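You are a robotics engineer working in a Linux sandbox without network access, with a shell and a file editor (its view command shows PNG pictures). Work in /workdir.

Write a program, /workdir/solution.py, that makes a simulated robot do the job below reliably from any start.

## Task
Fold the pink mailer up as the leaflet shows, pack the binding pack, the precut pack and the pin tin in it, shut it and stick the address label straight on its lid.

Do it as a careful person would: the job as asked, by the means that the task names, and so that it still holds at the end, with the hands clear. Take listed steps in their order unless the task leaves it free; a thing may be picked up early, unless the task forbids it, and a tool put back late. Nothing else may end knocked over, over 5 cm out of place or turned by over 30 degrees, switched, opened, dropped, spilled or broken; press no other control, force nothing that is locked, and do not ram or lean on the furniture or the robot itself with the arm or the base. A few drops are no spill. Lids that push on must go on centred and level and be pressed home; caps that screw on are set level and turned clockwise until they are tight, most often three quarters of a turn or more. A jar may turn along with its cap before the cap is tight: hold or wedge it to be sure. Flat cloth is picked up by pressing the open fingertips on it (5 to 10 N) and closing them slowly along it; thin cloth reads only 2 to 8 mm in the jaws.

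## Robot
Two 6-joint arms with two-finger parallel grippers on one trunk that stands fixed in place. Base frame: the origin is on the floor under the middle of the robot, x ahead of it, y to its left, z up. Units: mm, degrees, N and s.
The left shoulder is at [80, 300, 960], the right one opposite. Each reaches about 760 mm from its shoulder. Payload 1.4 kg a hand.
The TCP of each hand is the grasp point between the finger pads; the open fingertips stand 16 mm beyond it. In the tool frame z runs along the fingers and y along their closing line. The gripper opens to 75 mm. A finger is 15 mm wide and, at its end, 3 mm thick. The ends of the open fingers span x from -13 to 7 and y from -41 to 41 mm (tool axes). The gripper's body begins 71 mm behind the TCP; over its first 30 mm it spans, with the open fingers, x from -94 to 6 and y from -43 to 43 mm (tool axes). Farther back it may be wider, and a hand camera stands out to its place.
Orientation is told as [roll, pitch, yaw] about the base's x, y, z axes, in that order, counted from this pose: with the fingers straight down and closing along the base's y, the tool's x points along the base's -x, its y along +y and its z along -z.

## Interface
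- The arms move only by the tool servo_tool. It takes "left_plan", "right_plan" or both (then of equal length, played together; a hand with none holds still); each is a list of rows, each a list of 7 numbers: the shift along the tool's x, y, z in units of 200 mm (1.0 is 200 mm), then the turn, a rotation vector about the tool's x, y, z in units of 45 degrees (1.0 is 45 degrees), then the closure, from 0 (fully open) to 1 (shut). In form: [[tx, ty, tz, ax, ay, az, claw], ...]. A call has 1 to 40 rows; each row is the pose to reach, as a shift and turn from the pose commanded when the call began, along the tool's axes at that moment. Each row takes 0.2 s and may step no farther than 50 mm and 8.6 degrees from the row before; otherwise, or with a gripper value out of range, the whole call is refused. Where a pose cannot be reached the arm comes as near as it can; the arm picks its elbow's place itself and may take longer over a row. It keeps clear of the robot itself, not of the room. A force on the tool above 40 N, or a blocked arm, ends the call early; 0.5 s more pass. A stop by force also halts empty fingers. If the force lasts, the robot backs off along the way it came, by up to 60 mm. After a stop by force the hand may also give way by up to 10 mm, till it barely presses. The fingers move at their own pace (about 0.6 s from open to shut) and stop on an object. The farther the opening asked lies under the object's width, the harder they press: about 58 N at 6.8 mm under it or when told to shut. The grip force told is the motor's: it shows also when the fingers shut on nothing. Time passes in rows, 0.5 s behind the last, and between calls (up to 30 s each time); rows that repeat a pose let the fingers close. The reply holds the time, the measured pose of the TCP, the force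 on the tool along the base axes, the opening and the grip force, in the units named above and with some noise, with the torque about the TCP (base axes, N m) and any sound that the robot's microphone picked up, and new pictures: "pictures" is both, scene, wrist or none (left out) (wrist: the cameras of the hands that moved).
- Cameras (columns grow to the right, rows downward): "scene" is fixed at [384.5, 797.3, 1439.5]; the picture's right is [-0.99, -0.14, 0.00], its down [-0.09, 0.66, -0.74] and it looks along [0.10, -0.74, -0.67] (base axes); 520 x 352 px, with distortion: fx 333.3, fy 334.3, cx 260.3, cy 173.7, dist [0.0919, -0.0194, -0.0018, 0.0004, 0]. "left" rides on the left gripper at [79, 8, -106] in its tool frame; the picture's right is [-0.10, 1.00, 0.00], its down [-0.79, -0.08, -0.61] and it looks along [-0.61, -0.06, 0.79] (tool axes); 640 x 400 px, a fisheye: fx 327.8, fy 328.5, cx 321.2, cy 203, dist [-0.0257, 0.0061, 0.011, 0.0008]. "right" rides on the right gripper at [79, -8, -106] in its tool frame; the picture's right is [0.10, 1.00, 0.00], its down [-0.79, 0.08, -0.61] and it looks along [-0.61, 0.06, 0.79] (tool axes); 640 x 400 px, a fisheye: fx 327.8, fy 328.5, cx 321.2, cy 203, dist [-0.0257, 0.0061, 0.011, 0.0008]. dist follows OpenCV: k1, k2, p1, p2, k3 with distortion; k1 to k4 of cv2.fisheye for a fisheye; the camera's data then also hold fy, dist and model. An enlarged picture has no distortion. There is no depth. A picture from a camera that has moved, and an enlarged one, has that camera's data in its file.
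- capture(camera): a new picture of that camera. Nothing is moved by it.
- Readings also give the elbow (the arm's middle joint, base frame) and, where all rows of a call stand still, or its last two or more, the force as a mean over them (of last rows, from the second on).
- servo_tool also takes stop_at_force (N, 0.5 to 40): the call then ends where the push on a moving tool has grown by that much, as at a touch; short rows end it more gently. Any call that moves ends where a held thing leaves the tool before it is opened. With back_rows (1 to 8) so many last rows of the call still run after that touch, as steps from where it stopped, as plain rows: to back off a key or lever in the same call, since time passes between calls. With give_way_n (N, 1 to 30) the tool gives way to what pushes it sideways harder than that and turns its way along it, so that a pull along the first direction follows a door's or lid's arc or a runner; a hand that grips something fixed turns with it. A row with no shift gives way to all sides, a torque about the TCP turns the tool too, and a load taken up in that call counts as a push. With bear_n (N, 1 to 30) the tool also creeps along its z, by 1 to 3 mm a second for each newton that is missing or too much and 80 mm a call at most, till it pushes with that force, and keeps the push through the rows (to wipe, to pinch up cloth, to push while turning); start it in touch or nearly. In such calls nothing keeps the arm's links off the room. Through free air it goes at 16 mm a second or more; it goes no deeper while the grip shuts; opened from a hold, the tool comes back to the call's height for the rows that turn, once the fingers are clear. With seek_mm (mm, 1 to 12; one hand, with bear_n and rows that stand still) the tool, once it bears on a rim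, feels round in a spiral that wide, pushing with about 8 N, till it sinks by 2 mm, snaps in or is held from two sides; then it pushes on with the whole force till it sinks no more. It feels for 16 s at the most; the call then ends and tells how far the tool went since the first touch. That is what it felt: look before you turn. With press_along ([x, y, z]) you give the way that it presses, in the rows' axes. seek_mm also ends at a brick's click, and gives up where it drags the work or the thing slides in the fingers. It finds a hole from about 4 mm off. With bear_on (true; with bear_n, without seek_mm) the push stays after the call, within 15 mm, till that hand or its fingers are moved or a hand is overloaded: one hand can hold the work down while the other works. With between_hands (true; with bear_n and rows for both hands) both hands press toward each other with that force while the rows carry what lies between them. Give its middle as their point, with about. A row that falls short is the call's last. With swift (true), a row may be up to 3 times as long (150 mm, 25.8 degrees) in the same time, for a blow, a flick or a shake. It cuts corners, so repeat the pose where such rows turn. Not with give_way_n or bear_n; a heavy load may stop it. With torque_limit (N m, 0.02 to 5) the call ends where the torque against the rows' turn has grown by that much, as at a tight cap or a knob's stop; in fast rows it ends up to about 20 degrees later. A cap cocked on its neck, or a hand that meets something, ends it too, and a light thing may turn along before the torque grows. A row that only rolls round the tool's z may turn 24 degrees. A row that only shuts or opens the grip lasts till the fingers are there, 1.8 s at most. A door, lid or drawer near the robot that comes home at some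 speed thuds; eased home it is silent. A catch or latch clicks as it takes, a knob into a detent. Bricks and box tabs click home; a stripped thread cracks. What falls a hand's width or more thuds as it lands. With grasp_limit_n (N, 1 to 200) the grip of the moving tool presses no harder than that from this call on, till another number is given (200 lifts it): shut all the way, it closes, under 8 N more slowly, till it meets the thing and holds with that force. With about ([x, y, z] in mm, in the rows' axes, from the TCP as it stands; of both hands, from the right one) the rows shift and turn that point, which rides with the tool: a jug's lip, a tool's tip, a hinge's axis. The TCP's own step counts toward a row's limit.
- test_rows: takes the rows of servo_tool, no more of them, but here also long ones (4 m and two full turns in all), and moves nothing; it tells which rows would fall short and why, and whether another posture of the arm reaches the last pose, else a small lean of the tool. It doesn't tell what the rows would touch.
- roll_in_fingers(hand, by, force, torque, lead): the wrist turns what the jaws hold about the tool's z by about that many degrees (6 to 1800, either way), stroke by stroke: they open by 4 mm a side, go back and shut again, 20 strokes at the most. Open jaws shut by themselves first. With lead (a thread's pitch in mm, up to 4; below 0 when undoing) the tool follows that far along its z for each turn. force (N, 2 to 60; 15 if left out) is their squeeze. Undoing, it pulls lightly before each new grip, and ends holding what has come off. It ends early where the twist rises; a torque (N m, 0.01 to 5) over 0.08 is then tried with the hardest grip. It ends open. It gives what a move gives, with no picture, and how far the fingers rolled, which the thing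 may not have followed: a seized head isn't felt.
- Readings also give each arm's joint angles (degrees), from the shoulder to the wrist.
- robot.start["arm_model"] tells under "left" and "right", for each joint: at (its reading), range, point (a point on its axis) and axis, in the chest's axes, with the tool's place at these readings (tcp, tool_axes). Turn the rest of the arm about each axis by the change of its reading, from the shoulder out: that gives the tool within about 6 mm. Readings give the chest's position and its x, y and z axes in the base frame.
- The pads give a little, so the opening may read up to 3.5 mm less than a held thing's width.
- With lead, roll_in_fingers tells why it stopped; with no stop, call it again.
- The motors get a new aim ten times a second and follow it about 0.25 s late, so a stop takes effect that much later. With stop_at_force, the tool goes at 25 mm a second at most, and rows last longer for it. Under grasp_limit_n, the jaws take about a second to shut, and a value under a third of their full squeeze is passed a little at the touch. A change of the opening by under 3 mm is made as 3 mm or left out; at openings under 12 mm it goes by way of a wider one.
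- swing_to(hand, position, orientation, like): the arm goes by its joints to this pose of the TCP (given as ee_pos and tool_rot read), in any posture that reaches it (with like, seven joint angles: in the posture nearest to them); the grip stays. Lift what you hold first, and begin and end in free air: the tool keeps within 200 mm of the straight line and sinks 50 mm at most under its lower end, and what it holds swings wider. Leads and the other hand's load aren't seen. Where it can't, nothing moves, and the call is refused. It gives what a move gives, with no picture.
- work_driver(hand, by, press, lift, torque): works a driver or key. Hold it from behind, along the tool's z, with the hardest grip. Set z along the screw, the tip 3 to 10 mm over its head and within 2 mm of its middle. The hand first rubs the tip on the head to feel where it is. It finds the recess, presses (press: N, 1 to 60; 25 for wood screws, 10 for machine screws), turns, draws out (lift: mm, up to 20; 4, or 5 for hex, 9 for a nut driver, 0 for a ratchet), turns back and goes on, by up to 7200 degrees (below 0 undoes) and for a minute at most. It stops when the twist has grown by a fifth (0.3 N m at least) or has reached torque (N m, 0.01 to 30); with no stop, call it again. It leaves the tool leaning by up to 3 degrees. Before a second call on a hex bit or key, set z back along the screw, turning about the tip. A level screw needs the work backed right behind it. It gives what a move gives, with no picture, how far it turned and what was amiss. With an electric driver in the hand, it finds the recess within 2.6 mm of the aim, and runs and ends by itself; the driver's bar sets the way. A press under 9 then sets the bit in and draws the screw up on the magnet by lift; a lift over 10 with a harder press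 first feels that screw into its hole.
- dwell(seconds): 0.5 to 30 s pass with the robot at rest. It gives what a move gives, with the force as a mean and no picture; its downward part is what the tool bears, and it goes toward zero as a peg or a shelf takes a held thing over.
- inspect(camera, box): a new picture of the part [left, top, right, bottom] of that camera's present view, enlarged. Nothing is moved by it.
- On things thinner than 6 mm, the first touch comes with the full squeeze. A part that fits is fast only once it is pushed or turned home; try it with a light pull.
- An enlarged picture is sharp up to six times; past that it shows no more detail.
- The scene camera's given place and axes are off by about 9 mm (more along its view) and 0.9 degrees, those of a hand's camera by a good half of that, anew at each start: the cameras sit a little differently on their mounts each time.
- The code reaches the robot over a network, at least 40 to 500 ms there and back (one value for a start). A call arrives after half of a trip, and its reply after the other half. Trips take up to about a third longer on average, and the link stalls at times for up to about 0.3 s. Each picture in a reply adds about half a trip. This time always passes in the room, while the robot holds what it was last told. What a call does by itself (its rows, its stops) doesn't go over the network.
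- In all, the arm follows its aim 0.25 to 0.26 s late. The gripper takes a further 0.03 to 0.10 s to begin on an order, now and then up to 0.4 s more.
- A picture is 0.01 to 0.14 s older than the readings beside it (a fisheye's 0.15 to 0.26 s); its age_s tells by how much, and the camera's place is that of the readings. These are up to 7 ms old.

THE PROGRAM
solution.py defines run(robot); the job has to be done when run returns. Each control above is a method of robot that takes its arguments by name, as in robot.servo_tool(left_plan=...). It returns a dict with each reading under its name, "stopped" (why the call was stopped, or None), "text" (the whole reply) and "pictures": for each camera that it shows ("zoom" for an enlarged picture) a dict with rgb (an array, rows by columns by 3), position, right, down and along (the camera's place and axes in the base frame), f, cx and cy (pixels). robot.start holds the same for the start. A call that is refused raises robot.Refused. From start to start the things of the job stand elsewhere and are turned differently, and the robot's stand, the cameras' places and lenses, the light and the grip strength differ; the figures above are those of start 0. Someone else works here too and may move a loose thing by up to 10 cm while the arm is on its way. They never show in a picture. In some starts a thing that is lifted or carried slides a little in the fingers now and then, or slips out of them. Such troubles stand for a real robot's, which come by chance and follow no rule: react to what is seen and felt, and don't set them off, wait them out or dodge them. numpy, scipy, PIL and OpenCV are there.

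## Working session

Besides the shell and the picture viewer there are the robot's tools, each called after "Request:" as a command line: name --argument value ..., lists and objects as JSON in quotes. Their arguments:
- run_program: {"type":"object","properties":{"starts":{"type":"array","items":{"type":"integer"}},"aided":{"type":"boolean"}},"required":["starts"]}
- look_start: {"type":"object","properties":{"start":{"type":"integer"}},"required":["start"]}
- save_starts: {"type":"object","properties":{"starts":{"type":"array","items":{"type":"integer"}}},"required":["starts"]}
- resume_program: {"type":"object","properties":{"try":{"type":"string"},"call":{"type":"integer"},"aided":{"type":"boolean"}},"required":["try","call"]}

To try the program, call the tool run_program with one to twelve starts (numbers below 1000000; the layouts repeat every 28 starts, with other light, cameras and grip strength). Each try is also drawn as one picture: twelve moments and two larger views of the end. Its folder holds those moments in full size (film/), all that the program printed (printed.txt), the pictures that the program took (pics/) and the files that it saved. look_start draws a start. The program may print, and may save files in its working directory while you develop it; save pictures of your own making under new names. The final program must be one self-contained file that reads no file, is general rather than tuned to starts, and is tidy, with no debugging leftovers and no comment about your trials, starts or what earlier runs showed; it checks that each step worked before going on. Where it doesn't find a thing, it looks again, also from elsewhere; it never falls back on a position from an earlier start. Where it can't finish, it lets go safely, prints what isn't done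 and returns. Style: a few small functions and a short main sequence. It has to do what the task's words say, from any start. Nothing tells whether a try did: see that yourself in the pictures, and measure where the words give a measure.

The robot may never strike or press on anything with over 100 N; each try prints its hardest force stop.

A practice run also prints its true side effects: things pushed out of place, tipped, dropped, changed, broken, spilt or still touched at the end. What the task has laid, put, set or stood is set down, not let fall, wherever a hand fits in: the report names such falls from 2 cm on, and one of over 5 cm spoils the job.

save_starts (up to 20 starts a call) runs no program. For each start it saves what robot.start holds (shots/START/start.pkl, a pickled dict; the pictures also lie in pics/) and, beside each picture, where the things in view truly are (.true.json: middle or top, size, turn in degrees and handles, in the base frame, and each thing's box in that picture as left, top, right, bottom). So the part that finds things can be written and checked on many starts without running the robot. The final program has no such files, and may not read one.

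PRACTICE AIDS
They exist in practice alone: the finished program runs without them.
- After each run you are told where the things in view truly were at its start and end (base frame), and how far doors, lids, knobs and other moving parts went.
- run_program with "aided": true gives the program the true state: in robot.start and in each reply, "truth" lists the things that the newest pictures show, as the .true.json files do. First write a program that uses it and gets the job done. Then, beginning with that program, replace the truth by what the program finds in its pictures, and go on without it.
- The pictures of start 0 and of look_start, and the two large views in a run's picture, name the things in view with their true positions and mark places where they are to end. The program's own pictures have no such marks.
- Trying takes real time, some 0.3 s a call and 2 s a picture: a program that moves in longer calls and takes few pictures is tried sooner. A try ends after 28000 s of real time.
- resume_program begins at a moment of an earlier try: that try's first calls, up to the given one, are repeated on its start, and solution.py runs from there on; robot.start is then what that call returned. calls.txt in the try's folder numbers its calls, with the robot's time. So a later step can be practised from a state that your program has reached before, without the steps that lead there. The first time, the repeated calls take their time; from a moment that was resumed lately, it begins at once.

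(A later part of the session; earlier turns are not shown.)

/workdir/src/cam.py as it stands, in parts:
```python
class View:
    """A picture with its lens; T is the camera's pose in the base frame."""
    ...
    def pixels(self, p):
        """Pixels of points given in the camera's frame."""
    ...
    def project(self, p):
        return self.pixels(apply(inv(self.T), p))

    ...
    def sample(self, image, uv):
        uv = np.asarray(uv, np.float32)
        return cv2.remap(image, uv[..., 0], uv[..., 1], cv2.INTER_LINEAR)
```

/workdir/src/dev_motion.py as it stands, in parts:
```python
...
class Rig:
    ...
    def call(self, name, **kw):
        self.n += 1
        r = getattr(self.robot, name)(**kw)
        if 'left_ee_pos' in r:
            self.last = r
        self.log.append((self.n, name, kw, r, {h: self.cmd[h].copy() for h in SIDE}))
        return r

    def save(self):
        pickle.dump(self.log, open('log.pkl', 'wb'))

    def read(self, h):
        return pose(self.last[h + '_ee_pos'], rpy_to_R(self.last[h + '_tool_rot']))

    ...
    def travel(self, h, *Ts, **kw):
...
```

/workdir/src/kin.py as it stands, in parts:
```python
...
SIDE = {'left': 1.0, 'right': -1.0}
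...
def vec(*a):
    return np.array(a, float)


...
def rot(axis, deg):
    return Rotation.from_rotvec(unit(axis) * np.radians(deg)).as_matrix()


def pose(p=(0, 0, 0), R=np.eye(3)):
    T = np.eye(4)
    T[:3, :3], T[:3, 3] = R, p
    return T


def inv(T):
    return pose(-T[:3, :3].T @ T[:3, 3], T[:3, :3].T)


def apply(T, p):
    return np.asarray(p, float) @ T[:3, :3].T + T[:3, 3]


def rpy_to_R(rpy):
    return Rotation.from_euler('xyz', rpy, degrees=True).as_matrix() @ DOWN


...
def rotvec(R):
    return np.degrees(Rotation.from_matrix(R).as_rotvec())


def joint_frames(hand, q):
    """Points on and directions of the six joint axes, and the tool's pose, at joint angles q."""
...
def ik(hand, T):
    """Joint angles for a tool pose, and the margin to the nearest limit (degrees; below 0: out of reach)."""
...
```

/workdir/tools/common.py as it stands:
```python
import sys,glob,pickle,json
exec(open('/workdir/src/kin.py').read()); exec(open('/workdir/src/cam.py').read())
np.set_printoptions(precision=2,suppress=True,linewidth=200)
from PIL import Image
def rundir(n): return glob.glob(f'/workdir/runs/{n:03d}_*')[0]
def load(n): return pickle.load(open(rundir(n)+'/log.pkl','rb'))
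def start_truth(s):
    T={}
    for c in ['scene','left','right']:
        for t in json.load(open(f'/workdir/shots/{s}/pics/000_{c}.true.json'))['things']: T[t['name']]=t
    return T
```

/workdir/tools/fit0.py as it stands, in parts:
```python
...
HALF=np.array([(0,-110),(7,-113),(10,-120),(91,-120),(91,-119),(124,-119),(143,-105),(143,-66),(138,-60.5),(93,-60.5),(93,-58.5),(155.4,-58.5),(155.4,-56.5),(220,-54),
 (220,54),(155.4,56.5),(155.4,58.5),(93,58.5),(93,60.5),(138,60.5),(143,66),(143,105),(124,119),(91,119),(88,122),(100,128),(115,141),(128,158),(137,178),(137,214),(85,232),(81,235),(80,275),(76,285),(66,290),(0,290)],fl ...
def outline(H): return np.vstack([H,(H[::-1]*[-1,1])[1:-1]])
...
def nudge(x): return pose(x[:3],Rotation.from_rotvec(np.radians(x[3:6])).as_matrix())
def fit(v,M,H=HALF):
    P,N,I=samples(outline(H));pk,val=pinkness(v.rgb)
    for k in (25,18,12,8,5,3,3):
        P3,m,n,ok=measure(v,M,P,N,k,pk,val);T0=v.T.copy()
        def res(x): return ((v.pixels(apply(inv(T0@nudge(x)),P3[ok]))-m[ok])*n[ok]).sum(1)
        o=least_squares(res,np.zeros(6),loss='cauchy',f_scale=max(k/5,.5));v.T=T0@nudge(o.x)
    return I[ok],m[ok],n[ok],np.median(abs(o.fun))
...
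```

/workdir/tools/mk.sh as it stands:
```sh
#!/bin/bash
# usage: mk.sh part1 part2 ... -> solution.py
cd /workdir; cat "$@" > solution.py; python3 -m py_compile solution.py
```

```bash
cd /workdir; cat > tools/calib1.py <<'E'
exec(open('/workdir/tools/fit0.py').read().split("if __name__")[0])
out=[]
for run,c,yaw in (('006_start3',(418,45,742),-67),('006_start19',(411,90,742),-89)):
    L=pickle.load(open(f'runs/{run}/log.pkl','rb'));M=pose(c,rot((0,0,1),yaw))
    for n,name,kw,r,cmd in L:
        for h in SIDE:
            if h in (r.get('pictures') or {}):
                v=View(r['pictures'][h]);T0=v.T.copy();I,m,nn,e=fit(v,M)
                tool=pose(r[h+'_ee_pos'],rpy_to_R(r[h+'_tool_rot']));E=v.T@inv(T0)
                v.rgb=None
                out.append(dict(run=run,n=n,h=h,v=v,T0=T0,tool=tool,I=I,m=m,nn=nn,M=M,cmd=cmd[h],F=r[h+'_wrist_force']))
                if run=='006_start3': print(n,h,len(I),round(e,2),'tcp err',apply(E,tool[:3,3])-tool[:3,3],'rot',rotvec(E[:3,:3]),np.delete(r[h+'_joint angles'],2))
pickle.dump(out,open('calib1.pkl','wb'))
E
python3 tools/calib1.py | sed -n '1,33p'
```

```text
2 left 221 0.39 tcp err [ 0.48 -6.74  1.89] rot [ 1.52 -0.46 -0.02] [ 22.4  39.   75.5  66.2  73.7 -60.6]
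3 left 192 0.33 tcp err [ 0.43 -2.12  3.13] rot [ 1.48 -1.02 -0.28] [ 22.8  51.9  55.1  76.4  70.7 -60.3]
4 left 215 0.4 tcp err [-1.47 -7.56  1.65] rot [ 1.02 -0.96  0.7 ] [ 35.4  23.7 103.4  32.9  96.6 -41.1]
5 left 186 0.32 tcp err [-0.88 -3.78  1.12] rot [ 1.06 -1.6   0.08] [ 35.7  58.2  46.9  75.9  85.4 -40.2]
6 left 234 0.36 tcp err [ 7.17 -9.89  1.14] rot [ 1.07 -0.79  0.1 ] [ 45.1  44.   65.9  75.6 105.5  -3.4]
7 left 199 0.43 tcp err [ 5.83 -3.24 -3.49] rot [ 1.64 -1.62 -0.33] [16.2 41.5 79.5 63.6 63.5 21.1]
8 left 157 0.27 tcp err [ 3.38  2.05 -0.94] rot [ 1.46 -1.25  0.04] [13.8 52.8 69.1 57.5 58.4 25.9]
9 left 167 0.43 tcp err [ 7.21 -6.19 -3.45] rot [ 2.06 -2.06 -0.05] [25.4 50.3 64.  67.1 71.2 29.7]
10 left 250 0.55 tcp err [ 8.07 -6.89  4.77] rot [ 1.98 -0.82  1.32] [ 27.6  16.8 113.9  29.2  81.4  32.1]
11 left 241 0.41 tcp err [ 6.67 -1.98  1.42] rot [ 1.52 -1.22  0.43] [ 19.8  17.5 115.2  31.   74.1  36.8]
12 left 234 0.52 tcp err [7.04 1.02 0.33] rot [ 0.43 -1.88 -0.27] [38.1 36.9 81.7 55.7 98.3 37.8]
13 left 255 0.49 tcp err [ 8.83 -3.08 -0.22] rot [ 2.04 -1.31  0.44] [28.7 29.5 89.6 54.  86.7 62.5]
14 left 237 0.49 tcp err [ 9.55  0.23 -0.5 ] rot [ 1.95 -1.47  1.02] [ 32.4  20.4 107.9  36.2  84.4  77. ]
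15 left 212 0.62 tcp err [ 7.22  0.55 -1.25] rot [ 2.28 -1.16  0.99] [ 20.8  21.5 113.8  26.1  72.6  82.7]
16 left 195 0.45 tcp err [ 8.11  3.2  -1.68] rot [ 1.8  -1.22  1.46] [ 27.1  19.7 123.8   9.3  75.2  89.6]
17 left 233 0.62 tcp err [3.05 8.27 0.57] rot [ 0.83 -2.5   0.03] [ 37.1  52.2  55.9  71.4  98.  111.5]
18 left 194 0.45 tcp err [ 6.82  1.96 -1.7 ] rot [ 1.79 -1.29  1.23] [ 27.4  19.6 123.6   9.8  75.7  90.2]
19 left 258 0.55 tcp err [ 9.68 -1.86  0.12] rot [ 1.93 -1.3   0.72] [28.4 28.2 90.7 53.1 85.8 62.8]
20 left 249 0.54 tcp err [ 7.39 -8.48  4.7 ] rot [ 2.09 -0.86  1.15] [ 27.6  17.2 113.4  29.4  81.8  32.1]
21 left 195 0.62 tcp err [ 6.08 -0.11 -5.03] rot [ 0.89 -1.75 -0.35] [16.2 40.7 79.9 62.8 63.6 22. ]
22 left 216 0.36 tcp err [-1.5  -7.77  1.58] rot [ 1.01 -0.93  0.73] [ 35.5  23.9 103.   33.2  96.6 -40.8]
23 left 248 0.55 tcp err [ 7.05 -8.29  4.25] rot [ 2.04 -0.92  1.07] [ 28.1  17.2 113.6  29.4  82.   32.1]
24 left 242 0.48 tcp err [ 7.8 -6.8  4.7] rot [ 2.   -0.9   1.31] [ 27.9  17.1 113.5  29.4  81.9  32.5]
25 left 244 0.52 tcp err [ 7.52 -7.88  4.76] rot [ 2.08 -0.85  1.28] [ 27.7  17.2 113.7  29.3  81.7  32. ]
26 left 245 0.59 tcp err [ 7.86 -7.34  4.82] rot [ 2.   -0.93  1.24] [ 27.9  16.2 113.7  29.3  81.8  32.2]
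27 left 245 0.57 tcp err [ 7.74 -7.34  4.69] rot [ 2.01 -0.9   1.32] [ 28.   16.5 113.9  29.4  81.8  32.3]
28 left 244 0.57 tcp err [ 7.27 -7.34  4.34] rot [ 1.95 -0.92  1.05] [ 27.7  16.6 113.1  29.6  81.7  32. ]
29 left 251 0.58 tcp err [ 7.49 -7.02  4.41] rot [ 1.96 -0.92  1.14] [ 27.6  16.6 113.7  29.5  81.6  32. ]
30 left 247 0.57 tcp err [ 7.59 -7.15  4.61] rot [ 1.95 -0.9   1.17] [ 27.6  16.6 113.7  29.1  81.6  31.9]
31 left 253 0.53 tcp err [ 7.98 -6.74  4.86] rot [ 1.99 -0.9   1.33] [ 27.8  16.7 113.4  29.4  82.1  32.1]
32 left 247 0.55 tcp err [ 7.28 -7.99  4.38] rot [ 2.   -0.91  1.15] [ 27.8  16.6 113.8  29.4  81.6  32.2]
33 left 244 0.58 tcp err [ 7.43 -7.87  4.54] rot [ 2.   -0.92  1.21] [ 27.8  16.6 113.7  29.3  81.6  32.3]
34 left 247 0.56 tcp err [ 7.7  -7.63  4.58] rot [ 2.01 -0.93  1.12] [ 27.7  16.7 113.7  29.3  81.7  31.7]
```

```bash
cd /workdir; cat > tools/calib2.py <<'E'
exec(open('/workdir/tools/fit0.py').read().split("if __name__")[0])
D=pickle.load(open('calib1.pkl','rb'))
D=[d for d in D if not (23<=d['n']<=34 or d['n']>=57)]
H=HALF.copy()
def pts(H,I):
    poly=outline(H);i=I[:,0].astype(int);t=I[:,1:2]
    return poly[i]*(1-t)+np.roll(poly,-1,0)[i]*t
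def nrm(H,I):
    poly=outline(H);i=I[:,0].astype(int);e=np.roll(poly,-1,0)[i]-poly[i];e/=np.linalg.norm(e,axis=1)[:,None]
    return np.c_[e[:,1],-e[:,0]]
for d in D:
    N=nrm(H,d['I']);P=apply(d['M'],np.c_[pts(H,d['I']),np.zeros(len(N))])
    d['facing']=(((d['v'].T[:3,3]-P)*(np.c_[N,0*N[:,0]]@d['M'][:3,:3].T)).sum(1)>0).astype(float)
def resid(d,H,ex,T):
    P=pts(H,d['I']);P3=apply(d['M'],np.c_[P,-ex[0]*d['facing']])
    return ((d['v'].pixels(apply(inv(T),P3))-d['m'])*d['nn']).sum(1)+ex[1]
ex=np.zeros(2)
for it in range(6):
    # Schur complement Gauss-Newton
    n=H.size+2;A=np.eye(n)*0.05;b=np.r_[-(H-HALF).ravel()*0.05,0,0];allr=[]
    for d in D:
        T=d['v'].T
        for k in range(2):
            r=resid(d,H,ex,T);w=1/(1+(r/0.5)**2)
            Jc=np.stack([(resid(d,H,ex,T@nudge(e*1e-3))-r)/1e-3 for e in np.eye(6)],1)
            T=T@nudge(np.linalg.solve(Jc.T@(w[:,None]*Jc),-Jc.T@(w*r)))
        d['v'].T=T;r=resid(d,H,ex,T);allr.append(r)
        Jh=np.stack([(resid(d,H+e[:-2].reshape(H.shape)*1e-3,ex+e[-2:]*1e-3,T)-r)/1e-3 for e in np.eye(n)],1)
        B=Jh.T@(w[:,None]*Jc);C=np.linalg.inv(Jc.T@(w[:,None]*Jc))
        A+=Jh.T@(w[:,None]*Jh)-B@C@B.T;b+=-Jh.T@(w*r)+B@C@(Jc.T@(w*r))
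    for i in (0,2*(len(H)-1)): A[i,i]+=1e6
    # scale: inner wall end at 220.0, and front/back symmetry of the side wall
    for i in (26,28): A[i,i]+=1e5; b[i]+=1e5*(220.0-H.ravel()[i])
    e=np.zeros(n);e[27]=e[29]=1;A+=1e5*np.outer(e,e);b-=1e5*e*(H.ravel()[27]+H.ravel()[29])
    x=np.linalg.solve(A,b);H=H+x[:-2].reshape(H.shape);ex=ex+x[-2:]
    print(np.median(abs(np.concatenate(allr))),ex)
print(np.round(H,1).tolist())
pickle.dump((D,H,ex),open('calib2.pkl','wb'))
E
python3 tools/calib2.py
```

```text
0.4171822783453123 [ 0.9  -0.29]
0.1442289103475188 [ 1.05 -0.32]
0.12328379827533995 [ 1.08 -0.33]
0.12005849272651134 [ 1.09 -0.32]
0.11973019375546584 [ 1.09 -0.32]
0.11944689729079996 [ 1.09 -0.32]
[[0.0, -109.3], [8.7, -111.7], [10.4, -119.9], [90.6, -119.9], [88.5, -118.4], [119.6, -116.2], [144.5, -102.5], [144.8, -64.5], [139.4, -59.4], [93.0, -60.5], [93.1, -59.2], [156.1, -59.3], [155.2, -56.3], [220.0, -53.2], [220.0, 53.2], [155.0, 56.3], [156.2, 59.1], [93.1, 59.8], [93.0, 60.5], [138.8, 59.8], [144.8, 64.0], [144.7, 102.6], [121.0, 116.3], [90.8, 118.4], [88.1, 122.1], [102.2, 127.3], [116.2, 138.5], [130.9, 157.3], [138.7, 172.6], [138.4, 211.2], [86.3, 229.7], [80.9, 238.1], [80.5, 273.6], [75.6, 283.6], [64.9, 291.2], [0.0, 291.6]]
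```

```bash
cd /workdir; cat > tools/calib3.py <<'E'
exec(open('/workdir/tools/fit0.py').read().split("if __name__")[0])
D,H,ex=pickle.load(open('calib2.pkl','rb'))
for run in ('006_start3','006_start19'):
  for h in SIDE:
    S=[d for d in D if d['run']==run and d['h']==h]
    for d in S: d['q']=ik(h,d['tool'])[0]; d['C']=inv(d['tool'])@d['T0']; d['fk']=joint_frames(h,d['q'])
    def dq(x,d,mode):
        q=np.radians(d['q']);e=x[:6].copy()
        P,A,T=d['fk']
        if mode>=1:
            tq=[np.cross(apply(T,(-30,0,-80))-P[j],(0,0,-1))@A[j]/300 for j in range(6)]
            e+=x[12:18]*tq
        if mode==2: e+=x[18:24]*(q-np.mean([np.radians(k['q']) for k in S],0))
        if mode>=3: e+=x[18:24]*np.sin(q*(mode-2))+x[24:30]*np.cos(q*(mode-2))
        return e
    for mode in (0,1,2,3,4,5,6):
        def res(x,raw=False):
            o=[]
            for d in S:
                T=joint_frames(h,d['q']+dq(x,d,mode))[2]@d['C']@nudge(x[6:12])
                o.append(np.r_[apply(T@inv(d['C']),(0,0,0))-apply(d['v'].T@inv(d['C']),(0,0,0)),3*rotvec(T[:3,:3]@d['v'].T[:3,:3].T)])
            return np.array(o) if raw else np.r_[np.ravel(o),0.1*x]
        o=least_squares(res,np.zeros(30),max_nfev=4);r=res(o.x,True)
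        print(run,h,mode,'rms',r.std(0)/[1,1,1,3,3,3],o.x[:[12,18,24,30,30,30,30][mode]].round(1))
E
python3 tools/calib3.py
```

```text
006_start3 left 0 rms [0.68 0.94 0.71 0.2  0.18 0.16] [ 0.7 -0.1  0.5 -0.8  2.   1.2 -0.6  4.4  3.2 -0.4 -0.6  0.3]
006_start3 left 1 rms [0.61 0.92 0.67 0.18 0.17 0.16] [ 0.7 -0.5  0.  -0.7  2.1  1.2 -0.6  4.2  3.4 -0.4 -0.6  0.3 -0.   0.3  0.4  0.7 -0.1  0.1]
006_start3 left 2 rms [0.55 0.88 0.62 0.2  0.17 0.12] [ 0.7 -0.1 -0.  -0.8  2.1  1.2 -0.6  4.3  3.1 -0.4 -0.6  0.2 -0.   0.   0.5  0.5  0.2  0.  -0.4 -0.  -0.3 -0.3  0.  -0.1]
006_start3 left 3 rms [0.54 0.82 0.59 0.18 0.16 0.12] [ 0.4 -0.2 -0.  -0.7  0.9  1.1 -0.6  4.6  3.2 -0.4 -0.6  0.2  0.   0.   0.6  0.6  0.1  0.  -0.2 -0.1  0.  -0.3  1.2 -0.1  0.5  0.1  0.3  0.2  0.2  0.1]
006_start3 left 4 rms [0.54 0.85 0.54 0.19 0.14 0.12] [ 0.4 -0.3  0.  -0.9  1.2  1.2 -0.6  4.5  3.2 -0.4 -0.6  0.2  0.  -0.   0.7  0.5  0.1  0.   0.1  0.2  0.2  0.2  0.3 -0.1  0.3  0.1  0.1  0.2 -0.9  0.1]
006_start3 left 5 rms [0.55 0.86 0.53 0.19 0.13 0.14] [ 0.5 -0.3 -0.  -0.9  1.6  1.2 -0.6  4.5  3.1 -0.4 -0.6  0.2 -0.   0.   0.7  0.6  0.1  0.1  0.3  0.2  0.2  0.2 -0.5  0.1  0.2 -0.  -0.1 -0.1 -0.2 -0.1]
006_start3 left 6 rms [0.56 0.84 0.54 0.2  0.13 0.13] [ 0.6 -0.3 -0.  -0.8  1.9  1.2 -0.6  4.4  3.1 -0.4 -0.6  0.3 -0.   0.1  0.6  0.8  0.2  0.1  0.2  0.1 -0.1 -0.  -0.2  0.   0.1 -0.1 -0.1 -0.2  0.2 -0.1]
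006_start3 right 0 rms [1.04 1.36 0.8  0.27 0.19 0.13] [ 0.   0.9 -2.   3.4  2.   1.   1.3 -2.8 -1.5  0.2  0.7 -1.6]
006_start3 right 1 rms [0.92 1.3  0.73 0.29 0.19 0.12] [ 0.   1.3 -1.5  3.3  2.1  1.   1.3 -2.7 -1.5  0.2  0.7 -1.5 -0.  -0.3 -0.6  1.3  0.   0. ]
006_start3 right 2 rms [0.85 0.93 0.66 0.25 0.23 0.13] [ 0.   0.4 -1.4  3.4  2.   1.   1.3 -2.3 -2.3  0.2  0.7 -1.5  0.   0.6 -1.   0.6 -0.1 -0.1 -0.6 -0.3  0.5 -0.1 -0.4 -0. ]
006_start3 right 3 rms [0.76 0.79 0.63 0.24 0.24 0.12] [-0.2  0.3 -1.5  1.5  1.2  0.9  1.3 -2.6 -2.7  0.1  0.8 -1.5 -0.   0.3 -0.6  1.1 -0.1 -0.1 -0.4  0.4 -0.3  1.6  0.9  0.1  0.7  0.4 -0.8  1.3  0.5  0.4]
006_start3 right 4 rms [0.71 0.76 0.62 0.25 0.26 0.12] [-0.2  0.3 -1.6  2.2  1.8  1.1  1.4 -2.6 -2.6  0.1  0.7 -1.5  0.   0.3 -0.7  1.  -0.2 -0.   0.2  0.5 -0.5  1.5  0.3  0.1  0.4  0.   0.2 -0.3 -0.4  0.2]
006_start3 right 5 rms [0.7  0.78 0.61 0.25 0.27 0.13] [-0.1  0.4 -1.5  2.9  2.   1.   1.4 -2.5 -2.5  0.1  0.7 -1.5 -0.   0.4 -0.9  0.7 -0.3 -0.1  0.3  0.3  0.   0.4 -0.2  0.1  0.2 -0.1  0.3 -0.7 -0.2 -0.1]
006_start3 right 6 rms [0.73 0.82 0.58 0.25 0.26 0.13] [ 0.   0.4 -1.4  3.2  2.1  1.   1.3 -2.3 -2.5  0.2  0.7 -1.5 -0.   0.4 -1.   0.6 -0.2 -0.1  0.2  0.2  0.2 -0.1 -0.2 -0.1  0.  -0.2  0.  -0.5  0.1 -0.1]
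006_start19 left 0 rms [1.5  1.36 1.81 0.25 0.23 0.16] [-0.2 -1.9  3.5 -3.9 -0.9  0.   0.7  1.1  1.1 -1.1  1.4 -0.7]
006_start19 left 1 rms [1.2  1.37 1.35 0.31 0.24 0.18] [-0.2 -2.8  2.7 -3.6 -0.9 -0.1  0.7  0.6  1.1 -1.2  1.4 -0.7  0.   0.8  0.6 -0.2  0.4  0.1]
006_start19 left 2 rms [0.49 1.05 0.61 0.27 0.25 0.18] [-0.2 -1.   2.4 -3.9 -0.9 -0.1  0.9  0.8  1.8 -1.1  1.5 -0.8 -0.  -0.9  1.7  0.5  0.1  0.1  0.3  0.6 -1.2 -0.8 -0.3 -0. ]
006_start19 left 3 rms [0.46 0.9  0.62 0.23 0.24 0.17] [ 0.1 -0.7  2.1 -2.4 -0.7 -0.2  0.9  1.4  2.1 -0.9  1.6 -0.9 -0.  -0.7  1.5  0.7  0.2  0.2  0.3 -0.5  0.9 -2.3 -0.3 -0.  -0.4 -0.8  1.9 -0.   0.2  0. ]
006_start19 left 4 rms [0.51 0.91 0.59 0.23 0.26 0.18] [ 0.1 -0.8  2.3 -3.4 -0.9 -0.2  0.9  1.2  2.  -1.   1.6 -0.9  0.  -0.9  1.8  0.4  0.1  0.2 -0.1 -0.6  1.2 -0.5  0.2 -0.1 -0.4 -0.2 -0.3  1.1 -0.   0.1]
006_start19 left 5 rms [0.65 0.92 0.57 0.23 0.26 0.19] [ 0.  -0.9  2.3 -3.8 -1.  -0.2  0.9  1.   2.  -1.   1.5 -0.9  0.  -0.9  1.9  0.4  0.1  0.1 -0.1 -0.3  0.   0.5 -0.1 -0.1 -0.2  0.  -0.9  0.3 -0.2  0. ]
006_start19 left 6 rms [0.86 1.   0.7  0.24 0.29 0.19] [-0.2 -1.2  2.4 -3.9 -1.  -0.1  0.8  0.8  2.2 -1.   1.5 -0.7  0.  -0.8  1.8  0.6  0.2  0.2 -0.  -0.3 -0.6  0.2 -0.2 -0.1 -0.1  0.  -0.1 -0.2  0.1 -0.1]
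006_start19 right 0 rms [1.32 2.2  0.92 0.36 0.29 0.22] [ 1.9 -1.5  2.7 -4.   2.1  0.6 -0.2  0.1 -1.2 -0.6  0.   1.4]
006_start19 right 1 rms [1.29 2.16 1.01 0.34 0.25 0.22] [ 1.9 -1.4  1.9 -4.1  2.1  0.6 -0.2  0.2 -1.1 -0.5  0.   1.4  0.  -0.2  1.1 -1.2  1.   0.1]
006_start19 right 2 rms [0.97 1.37 0.58 0.36 0.26 0.25] [ 1.9 -0.5  1.9 -4.3  2.2  0.7 -0.1 -0.3 -0.1 -0.4  0.1  1.3 -0.  -1.   1.5 -0.5  0.1  0.1  0.8  0.1 -1.1 -0.1 -0.3 -0.1]
006_start19 right 3 rms [0.99 1.21 0.76 0.31 0.25 0.21] [ 1.1 -0.4  1.7 -2.7  1.3  0.9 -0.1  0.6  0.  -0.2  0.1  1.4 -0.  -1.   1.1 -0.3  0.2  0.3  1.3 -0.9  0.9 -2.3  1.  -0.2 -0.   0.3  2.4 -1.1  0.2 -0.3]
006_start19 right 4 rms [1.02 1.25 0.82 0.29 0.24 0.23] [ 1.5 -0.3  2.2 -3.5  2.   0.7 -0.1  0.4  0.3 -0.2  0.2  1.4  0.  -1.1  1.3 -0.5  0.2  0.3  0.5 -0.6  1.6 -1.5  0.1 -0.1 -0.5  0.5 -0.1  0.8 -0.4 -0.1]
006_start19 right 5 rms [1.03 1.34 0.8  0.31 0.25 0.24] [ 1.8 -0.3  2.1 -4.   2.1  0.7 -0.1  0.   0.3 -0.2  0.2  1.3 -0.  -1.   1.4 -0.5  0.1  0.1 -0.1 -0.2  0.2 -0.3 -0.2 -0.2 -0.4  0.5 -1.   0.9 -0.1 -0.2]
006_start19 right 6 rms [1.02 1.4  0.8  0.34 0.26 0.23] [ 1.9 -0.4  2.1 -4.2  2.2  0.7 -0.1 -0.1  0.1 -0.3  0.2  1.3 -0.  -0.9  1.5 -0.5  0.1  0.1 -0.3  0.  -0.5  0.2 -0.1  0.  -0.   0.4 -0.3  0.4  0.  -0.2]
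```

```bash
cd /workdir
cat > tools/mkcal.py <<'E'
exec(open('/workdir/tools/fit0.py').read().split("if __name__")[0])
D,H,ex=pickle.load(open('calib2.pkl','rb'))
out={}
for run in ('006_start3','006_start19'):
  for h in SIDE:
    S=[d for d in D if d['run']==run and d['h']==h]
    for d in S: d['q']=ik(h,d['tool'])[0]; d['C']=inv(d['tool'])@d['T0']
    Q0=vec(35,35,90,45,90,0)
    def res(x,raw=False):
        o=[]
        for d in S:
            T=joint_frames(h,d['q']+x[:6]+x[12:18]*np.radians(d['q']-Q0))[2]@d['C']@nudge(x[6:12])
            o.append(np.r_[apply(T@inv(d['C']),(0,0,0))-apply(d['v'].T@inv(d['C']),(0,0,0)),3*rotvec(T[:3,:3]@d['v'].T[:3,:3].T)])
        return np.array(o) if raw else np.r_[np.ravel(o),x/np.r_[[3]*6,[3]*3,[.7]*3,[1]*6]]
    o=least_squares(res,np.zeros(18),max_nfev=5);r=res(o.x,True)
    print(run,h,r.std(0),o.x)
    out[int(run.split('start')[1]),h]=np.round(o.x,2).tolist()
    print(np.mean([d['C'] for d in S],0).round(4).tolist())
open('exp/cal.py','w').write('\nCALS = '+repr(out)+'\n')
E
python3 tools/mkcal.py
cat > exp/e3.py <<'E'

def run(robot):
    import os
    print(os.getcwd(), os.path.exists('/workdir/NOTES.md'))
    g = Rig(robot)
    try:
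        g.travel('right', P(280, -350, 960))
        g.travel('left', P(380, 120, 900, 0, 0, 0), claw=1, hold=3)
        Rr = rpy_to_R([0, 0, 0])
        Rr = rot((1, 0, 0), 55) @ rpy_to_R([0, 0, 90])
        for T in (pose((400, -80, 1000), Rr),):
            print(ik('right', T))
            g.travel('right', T, hold=3, pictures='wrist')
        g.call('inspect', camera='right', box=[200, 20, 460, 280])
        g.travel('left', P(380, 120, 900, 0, 0, -90), claw=1, hold=3)
        g.call('inspect', camera='right', box=[200, 20, 460, 280])
        g.travel('left', P(380, 120, 900, 0, 0, 90), claw=0, hold=3)
        g.call('inspect', camera='right', box=[200, 20, 460, 280])
        g.call('capture', camera='right')
        g.call('capture', camera='scene')
    finally:
        g.save()
E
tools/mk.sh src/kin.py src/dev_motion.py exp/e3.py
```

```text
006_start3 left [0.58 0.7  0.6  0.45 0.52 0.32] [ 0.69 -0.24  0.77 -0.99  2.11  0.85 -1.5   5.56  3.26 -0.3  -0.36 -0.08 -0.44 -0.34 -0.53 -0.65  0.   -0.1 ]
[[-0.0975, -0.7873, -0.6088, 79.4853], [0.9952, -0.0771, -0.0596, 7.5625], [-0.0, -0.6117, 0.7911, -106.3326], [0.0, 0.0, 0.0, 1.0]]
006_start3 right [0.77 0.85 0.67 0.76 0.68 0.39] [ 0.1   1.4  -2.43  3.65  2.06 -0.18  4.05 -2.45 -3.02  0.1   0.02 -0.57 -0.75  0.18  0.61 -0.2  -0.37 -0.06]
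[[0.0971, -0.7871, -0.6091, 79.4783], [0.9953, 0.0768, 0.0595, -7.6665], [-0.0, -0.612, 0.7909, -106.1338], [0.0, 0.0, 0.0, 1.0]]
006_start19 left [0.47 0.81 0.63 0.66 0.64 0.49] [-0.07 -2.62  4.16 -3.94 -0.95  1.03  3.52  1.72  2.41 -0.89  0.8   0.05  0.45 -0.51 -1.87 -1.79 -0.32 -0.04]
[[-0.0974, -0.7876, -0.6084, 79.5802], [0.9952, -0.0768, -0.06, 7.9404], [0.0006, -0.6114, 0.7913, -106.4961], [0.0, 0.0, 0.0, 1.0]]
006_start19 right [0.99 1.16 0.79 0.93 0.76 0.51] [ 1.87 -1.96  3.68 -5.39  2.3   1.5  -1.77  1.75 -1.24 -0.13  0.6   0.81  0.67 -1.68 -2.11 -0.53 -0.18 -0.04]
[[0.0969, -0.7874, -0.6088, 79.5947], [0.9953, 0.0765, 0.0594, -7.8952], [-0.0003, -0.6117, 0.7911, -106.2265], [0.0, 0.0, 0.0, 1.0]]
```

Request:
run_program --starts '[19]'

```text
start 19: the program ran to its end; ended at 29 s after 11 calls; force stops 0; side effects: none; picture: runs/007_start19/film.png
truly, at the start (base frame, mm): pink mailer middle [411.0, 90.0, 741.0], turned -89.0 degrees; binding pack middle [485.0, -311.0, 748.0], turned 176.0 degrees; pink mailer inside top [415.0, 90.0, 742.0], turned -89.0 degrees; precut pack middle [427.0, 412.0, 748.0], turned -58.0 degrees; pin tin middle [625.0, 305.0, 748.0], turned 48.0 degrees; address label middle [595.0, -123.0, 815.0], turned -109.0 degrees; pink mailer left front ear middle [321.0, 205.0, 741.0], turned to -0.0 degrees (shut 90.0, open 0.0); pink mailer right front ear middle [324.0, -28.0, 741.0], turned to -0.0 degrees (shut 90.0, open 0.0); pink mailer left outer wall middle [409.0, 214.0, 741.0], turned to -0.0 degrees (shut 90.0, open 0.0); pink mailer left wall top middle [409.0, 247.0, 741.0], turned to 0.0 degrees (shut 90.0, open 0.0); pink mailer right wall top middle [413.0, -68.0, 741.0], turned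 to 0.0 degrees (shut 90.0, open 0.0); pink mailer right inner wall middle [413.0, -101.0, 741.0], turned to 0.0 degrees (shut 90.0, open 0.0); pink mailer front wall middle [321.0, 88.0, 741.0], turned to 0.0 degrees (shut 90.0, open 0.0); pink mailer right outer wall middle [412.0, -35.0, 741.0], turned to -0.0 degrees (shut 90.0, open 0.0); pink mailer left inner wall middle [408.0, 280.0, 741.0], turned to 0.0 degrees (shut 90.0, open 0.0); pink mailer left back ear middle [497.0, 208.0, 741.0], turned to 0.0 degrees (shut 90.0, open 0.0)
truly, at the end (base frame, mm): pink mailer middle [411.0, 90.0, 741.0], turned -89.0 degrees; binding pack middle [485.0, -311.0, 748.0], turned 176.0 degrees; pink mailer inside top [415.0, 90.0, 742.0], turned -89.0 degrees; precut pack middle [427.0, 412.0, 748.0], turned -58.0 degrees; pin tin middle [625.0, 305.0, 748.0], turned 48.0 degrees; address label middle [595.0, -123.0, 815.0], turned -109.0 degrees; pink mailer front wall middle [321.0, 88.0, 741.0], turned to 0.0 degrees (shut 90.0, open 0.0); pink mailer left outer wall middle [409.0, 214.0, 741.0], turned to -0.0 degrees (shut 90.0, open 0.0); pink mailer left front ear middle [321.0, 205.0, 741.0], turned to -0.0 degrees (shut 90.0, open 0.0); pink mailer back wall middle [500.0, 91.0, 741.0], turned to -0.0 degrees (shut 90.0, open 0.0); pink mailer left wall top middle [409.0, 247.0, 741.0], turned to 0.0 degrees (shut 90.0, open 0.0); pink mailer left back ear middle [497.0, 208.0, 741.0], turned to 0.0 degrees (shut 90.0, open 0.0); pink mailer right front ear middle [324.0, -28.0, 741.0], turned to -0.0 degrees (shut 90.0, open 0.0); pink mailer right outer wall middle [412.0, -35.0, 741.0], turned to -0.0 degrees (shut 90.0, open 0.0); pink mailer left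 inner wall middle [408.0, 280.0, 741.0], turned to 0.0 degrees (shut 90.0, open 0.0); pink mailer right back ear middle [500.0, -26.0, 741.0], turned to 0.0 degrees (shut 90.0, open 0.0)
truly, parts that move: pink mailer left front ear turns from 90 (shut) to 0 (open) degrees: -0 at the start, -0 to -0 on the way, -0 at the end; pink mailer right front ear turns from 90 (shut) to 0 (open) degrees: -0 at the start, -0 to -0 on the way, -0 at the end; pink mailer left outer wall turns from 90 (shut) to 0 (open) degrees: -0 at the start, -0 to -0 on the way, -0 at the end; pink mailer left wall top turns from 90 (shut) to 0 (open) degrees: 0 at the start, 0 to 0 on the way, 0 at the end; pink mailer right wall top turns from 90 (shut) to 0 (open) degrees: 0 at the start, 0 to 0 on the way, 0 at the end; pink mailer right inner wall turns from 90 (shut) to 0 (open) degrees: 0 at the start, 0 to 0 on the way, 0 at the end; pink mailer front wall turns from 90 (shut) to 0 (open) degrees: 0 at the start, 0 to 0 on the way, 0 at the end; pink mailer right outer wall turns from 90 (shut) to 0 (open) degrees: -0 at the start, -0 to -0 on the way, -0 at the end
/workdir/runs/007_start19 True
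(array([ 17.77713067,  12.23969772,  95.78211196,  48.41928651,
        38.73588784, -60.79515867]), np.float64(36.73588784123188))
```

```bash
cd /workdir; rm view/a.png; python3 tools/lp.py last 3 1.3
```

```text
6 (2496, 1040)
```

View /workdir/view/a.png

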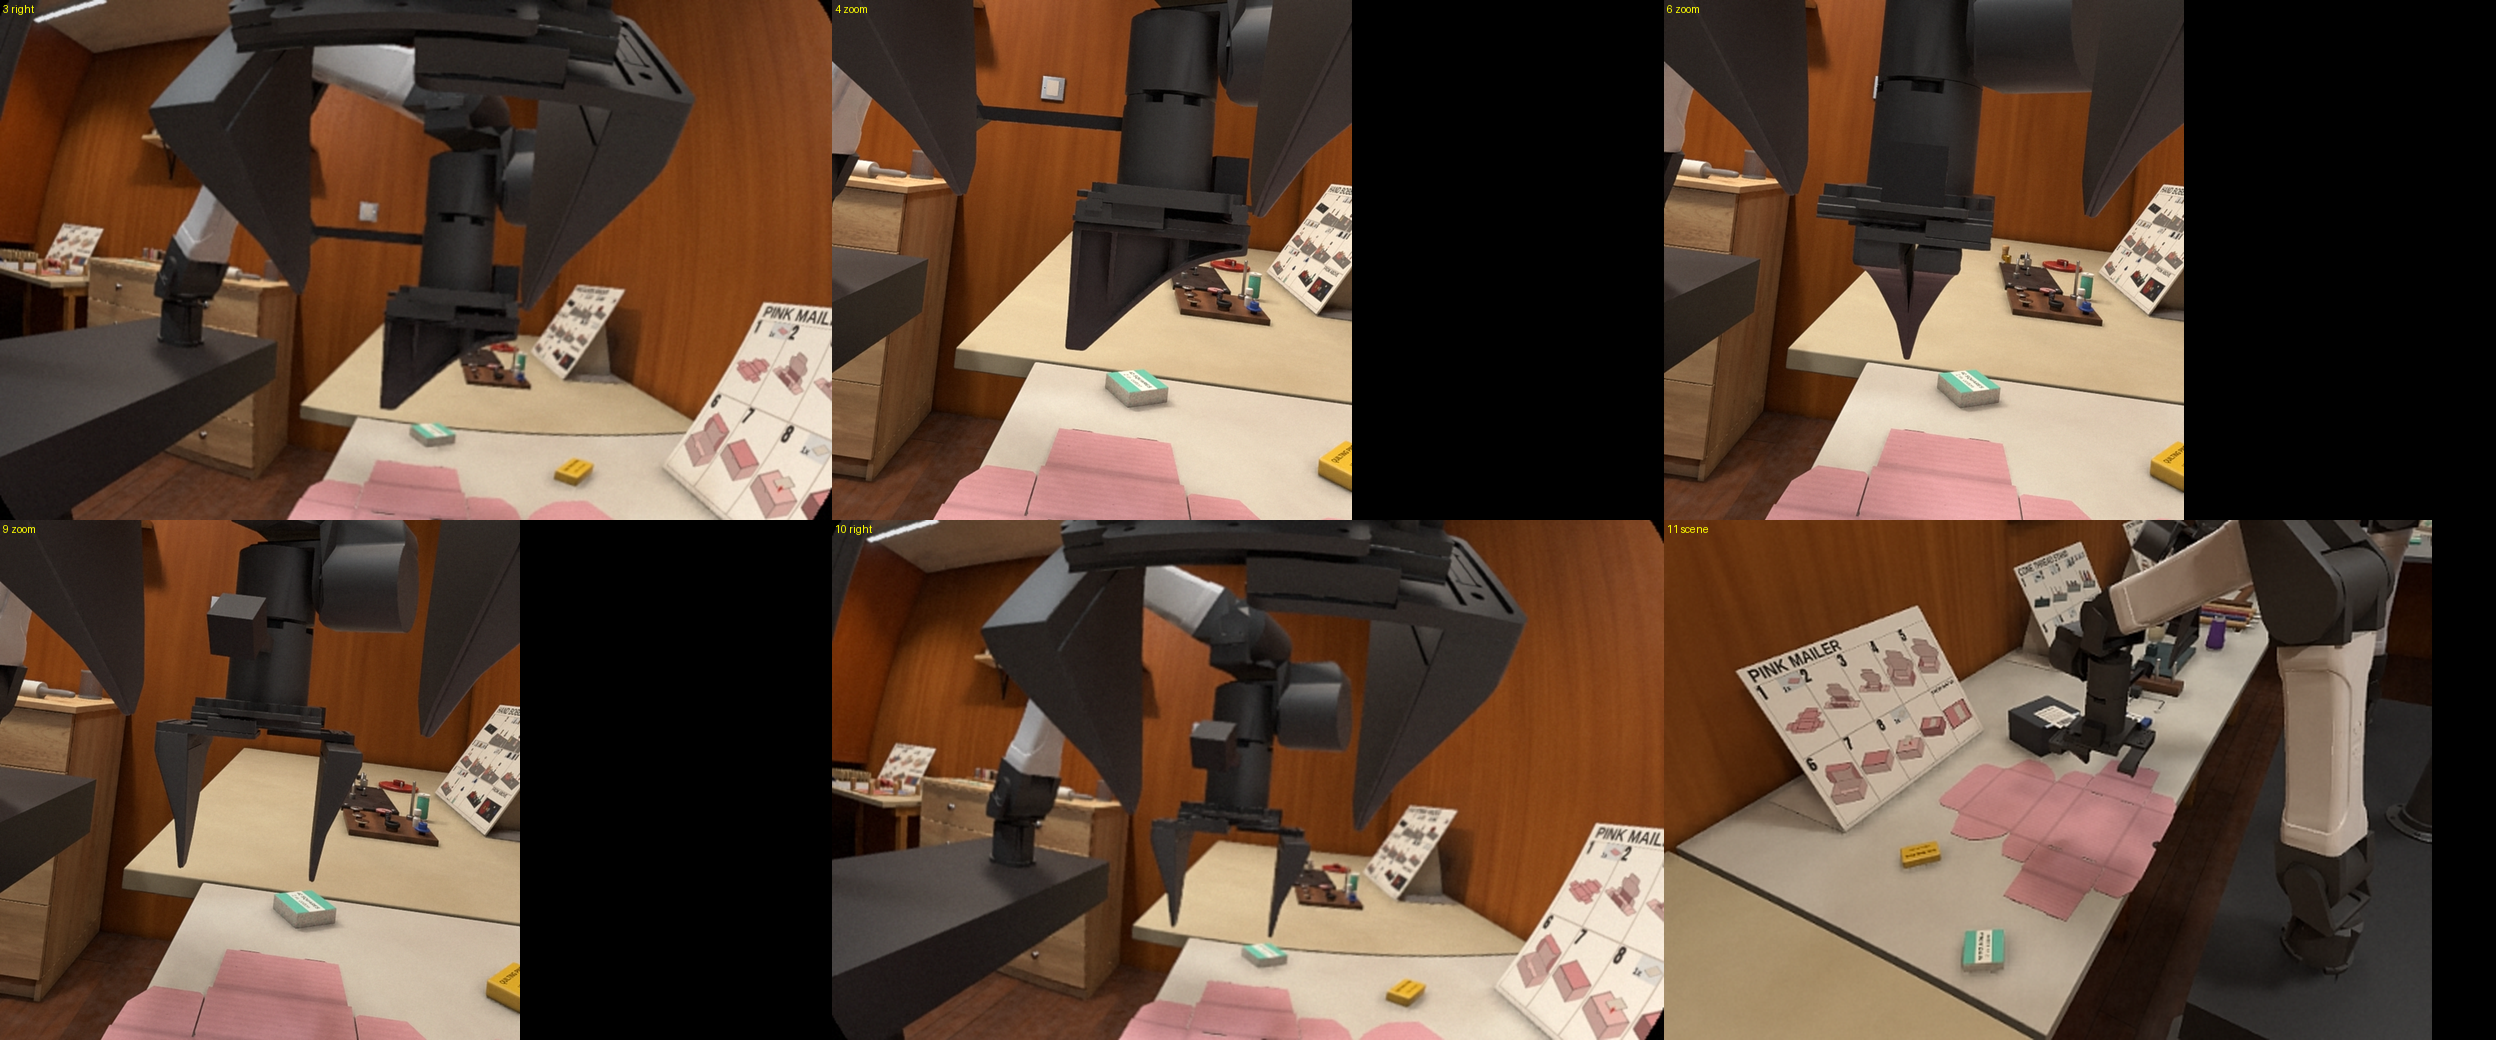

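```bash
cd /workdir
cat > tools/prof.py <<'E'
exec(open('/workdir/tools/fit0.py').read().split("if __name__")[0]); exec(open('exp/cal.py').read())
Q0=vec(35,35,90,45,90,0)
L=load(7)
def true(h,r):
    T=pose(r[h+'_ee_pos'],rpy_to_R(r[h+'_tool_rot']));q=ik(h,T)[0];x=np.array(CALS[19,h])
    return T,joint_frames(h,q+x[:6]+x[12:18]*np.radians(q-Q0))[2],x
ims=[]
for n,m,ax in ((4,3,0),(6,5,1),(9,8,1)):
    v=View(L[n-1][3]['pictures']['zoom']);r=L[m-1][3]
    T,Tt,x=true('right',r);v.T=Tt@inv(T)@v.T@nudge(x[6:12])
    G=true('left',r)[1]
    A,Z=np.meshgrid(np.arange(-120,100,.4),np.arange(-200,40,.4))
    Pp=np.stack([A,0*A,Z] if ax==0 else [0*A,A,Z],-1)
    im=v.sample(v.rgb,v.project(apply(G,Pp)))
    im=(255*(im/255.)**0.55).astype(np.uint8)
    for a in range(-120,100,20):
        c=int((a+120)/.4);im[::4,c]=(0,255,0) if a else (255,0,0);cv2.putText(im,str(a),(c,12),0,.35,(255,255,0))
    for z in range(-200,40,20):
        c=int((z+200)/.4);im[c,::4]=(0,255,0) if z else (255,0,0);cv2.putText(im,str(z),(0,c),0,.35,(255,255,0))
    ims.append(im)
Image.fromarray(np.hstack(ims)).save('view/a.png')
E
python3 tools/prof.py
```

```text
(no output)
```

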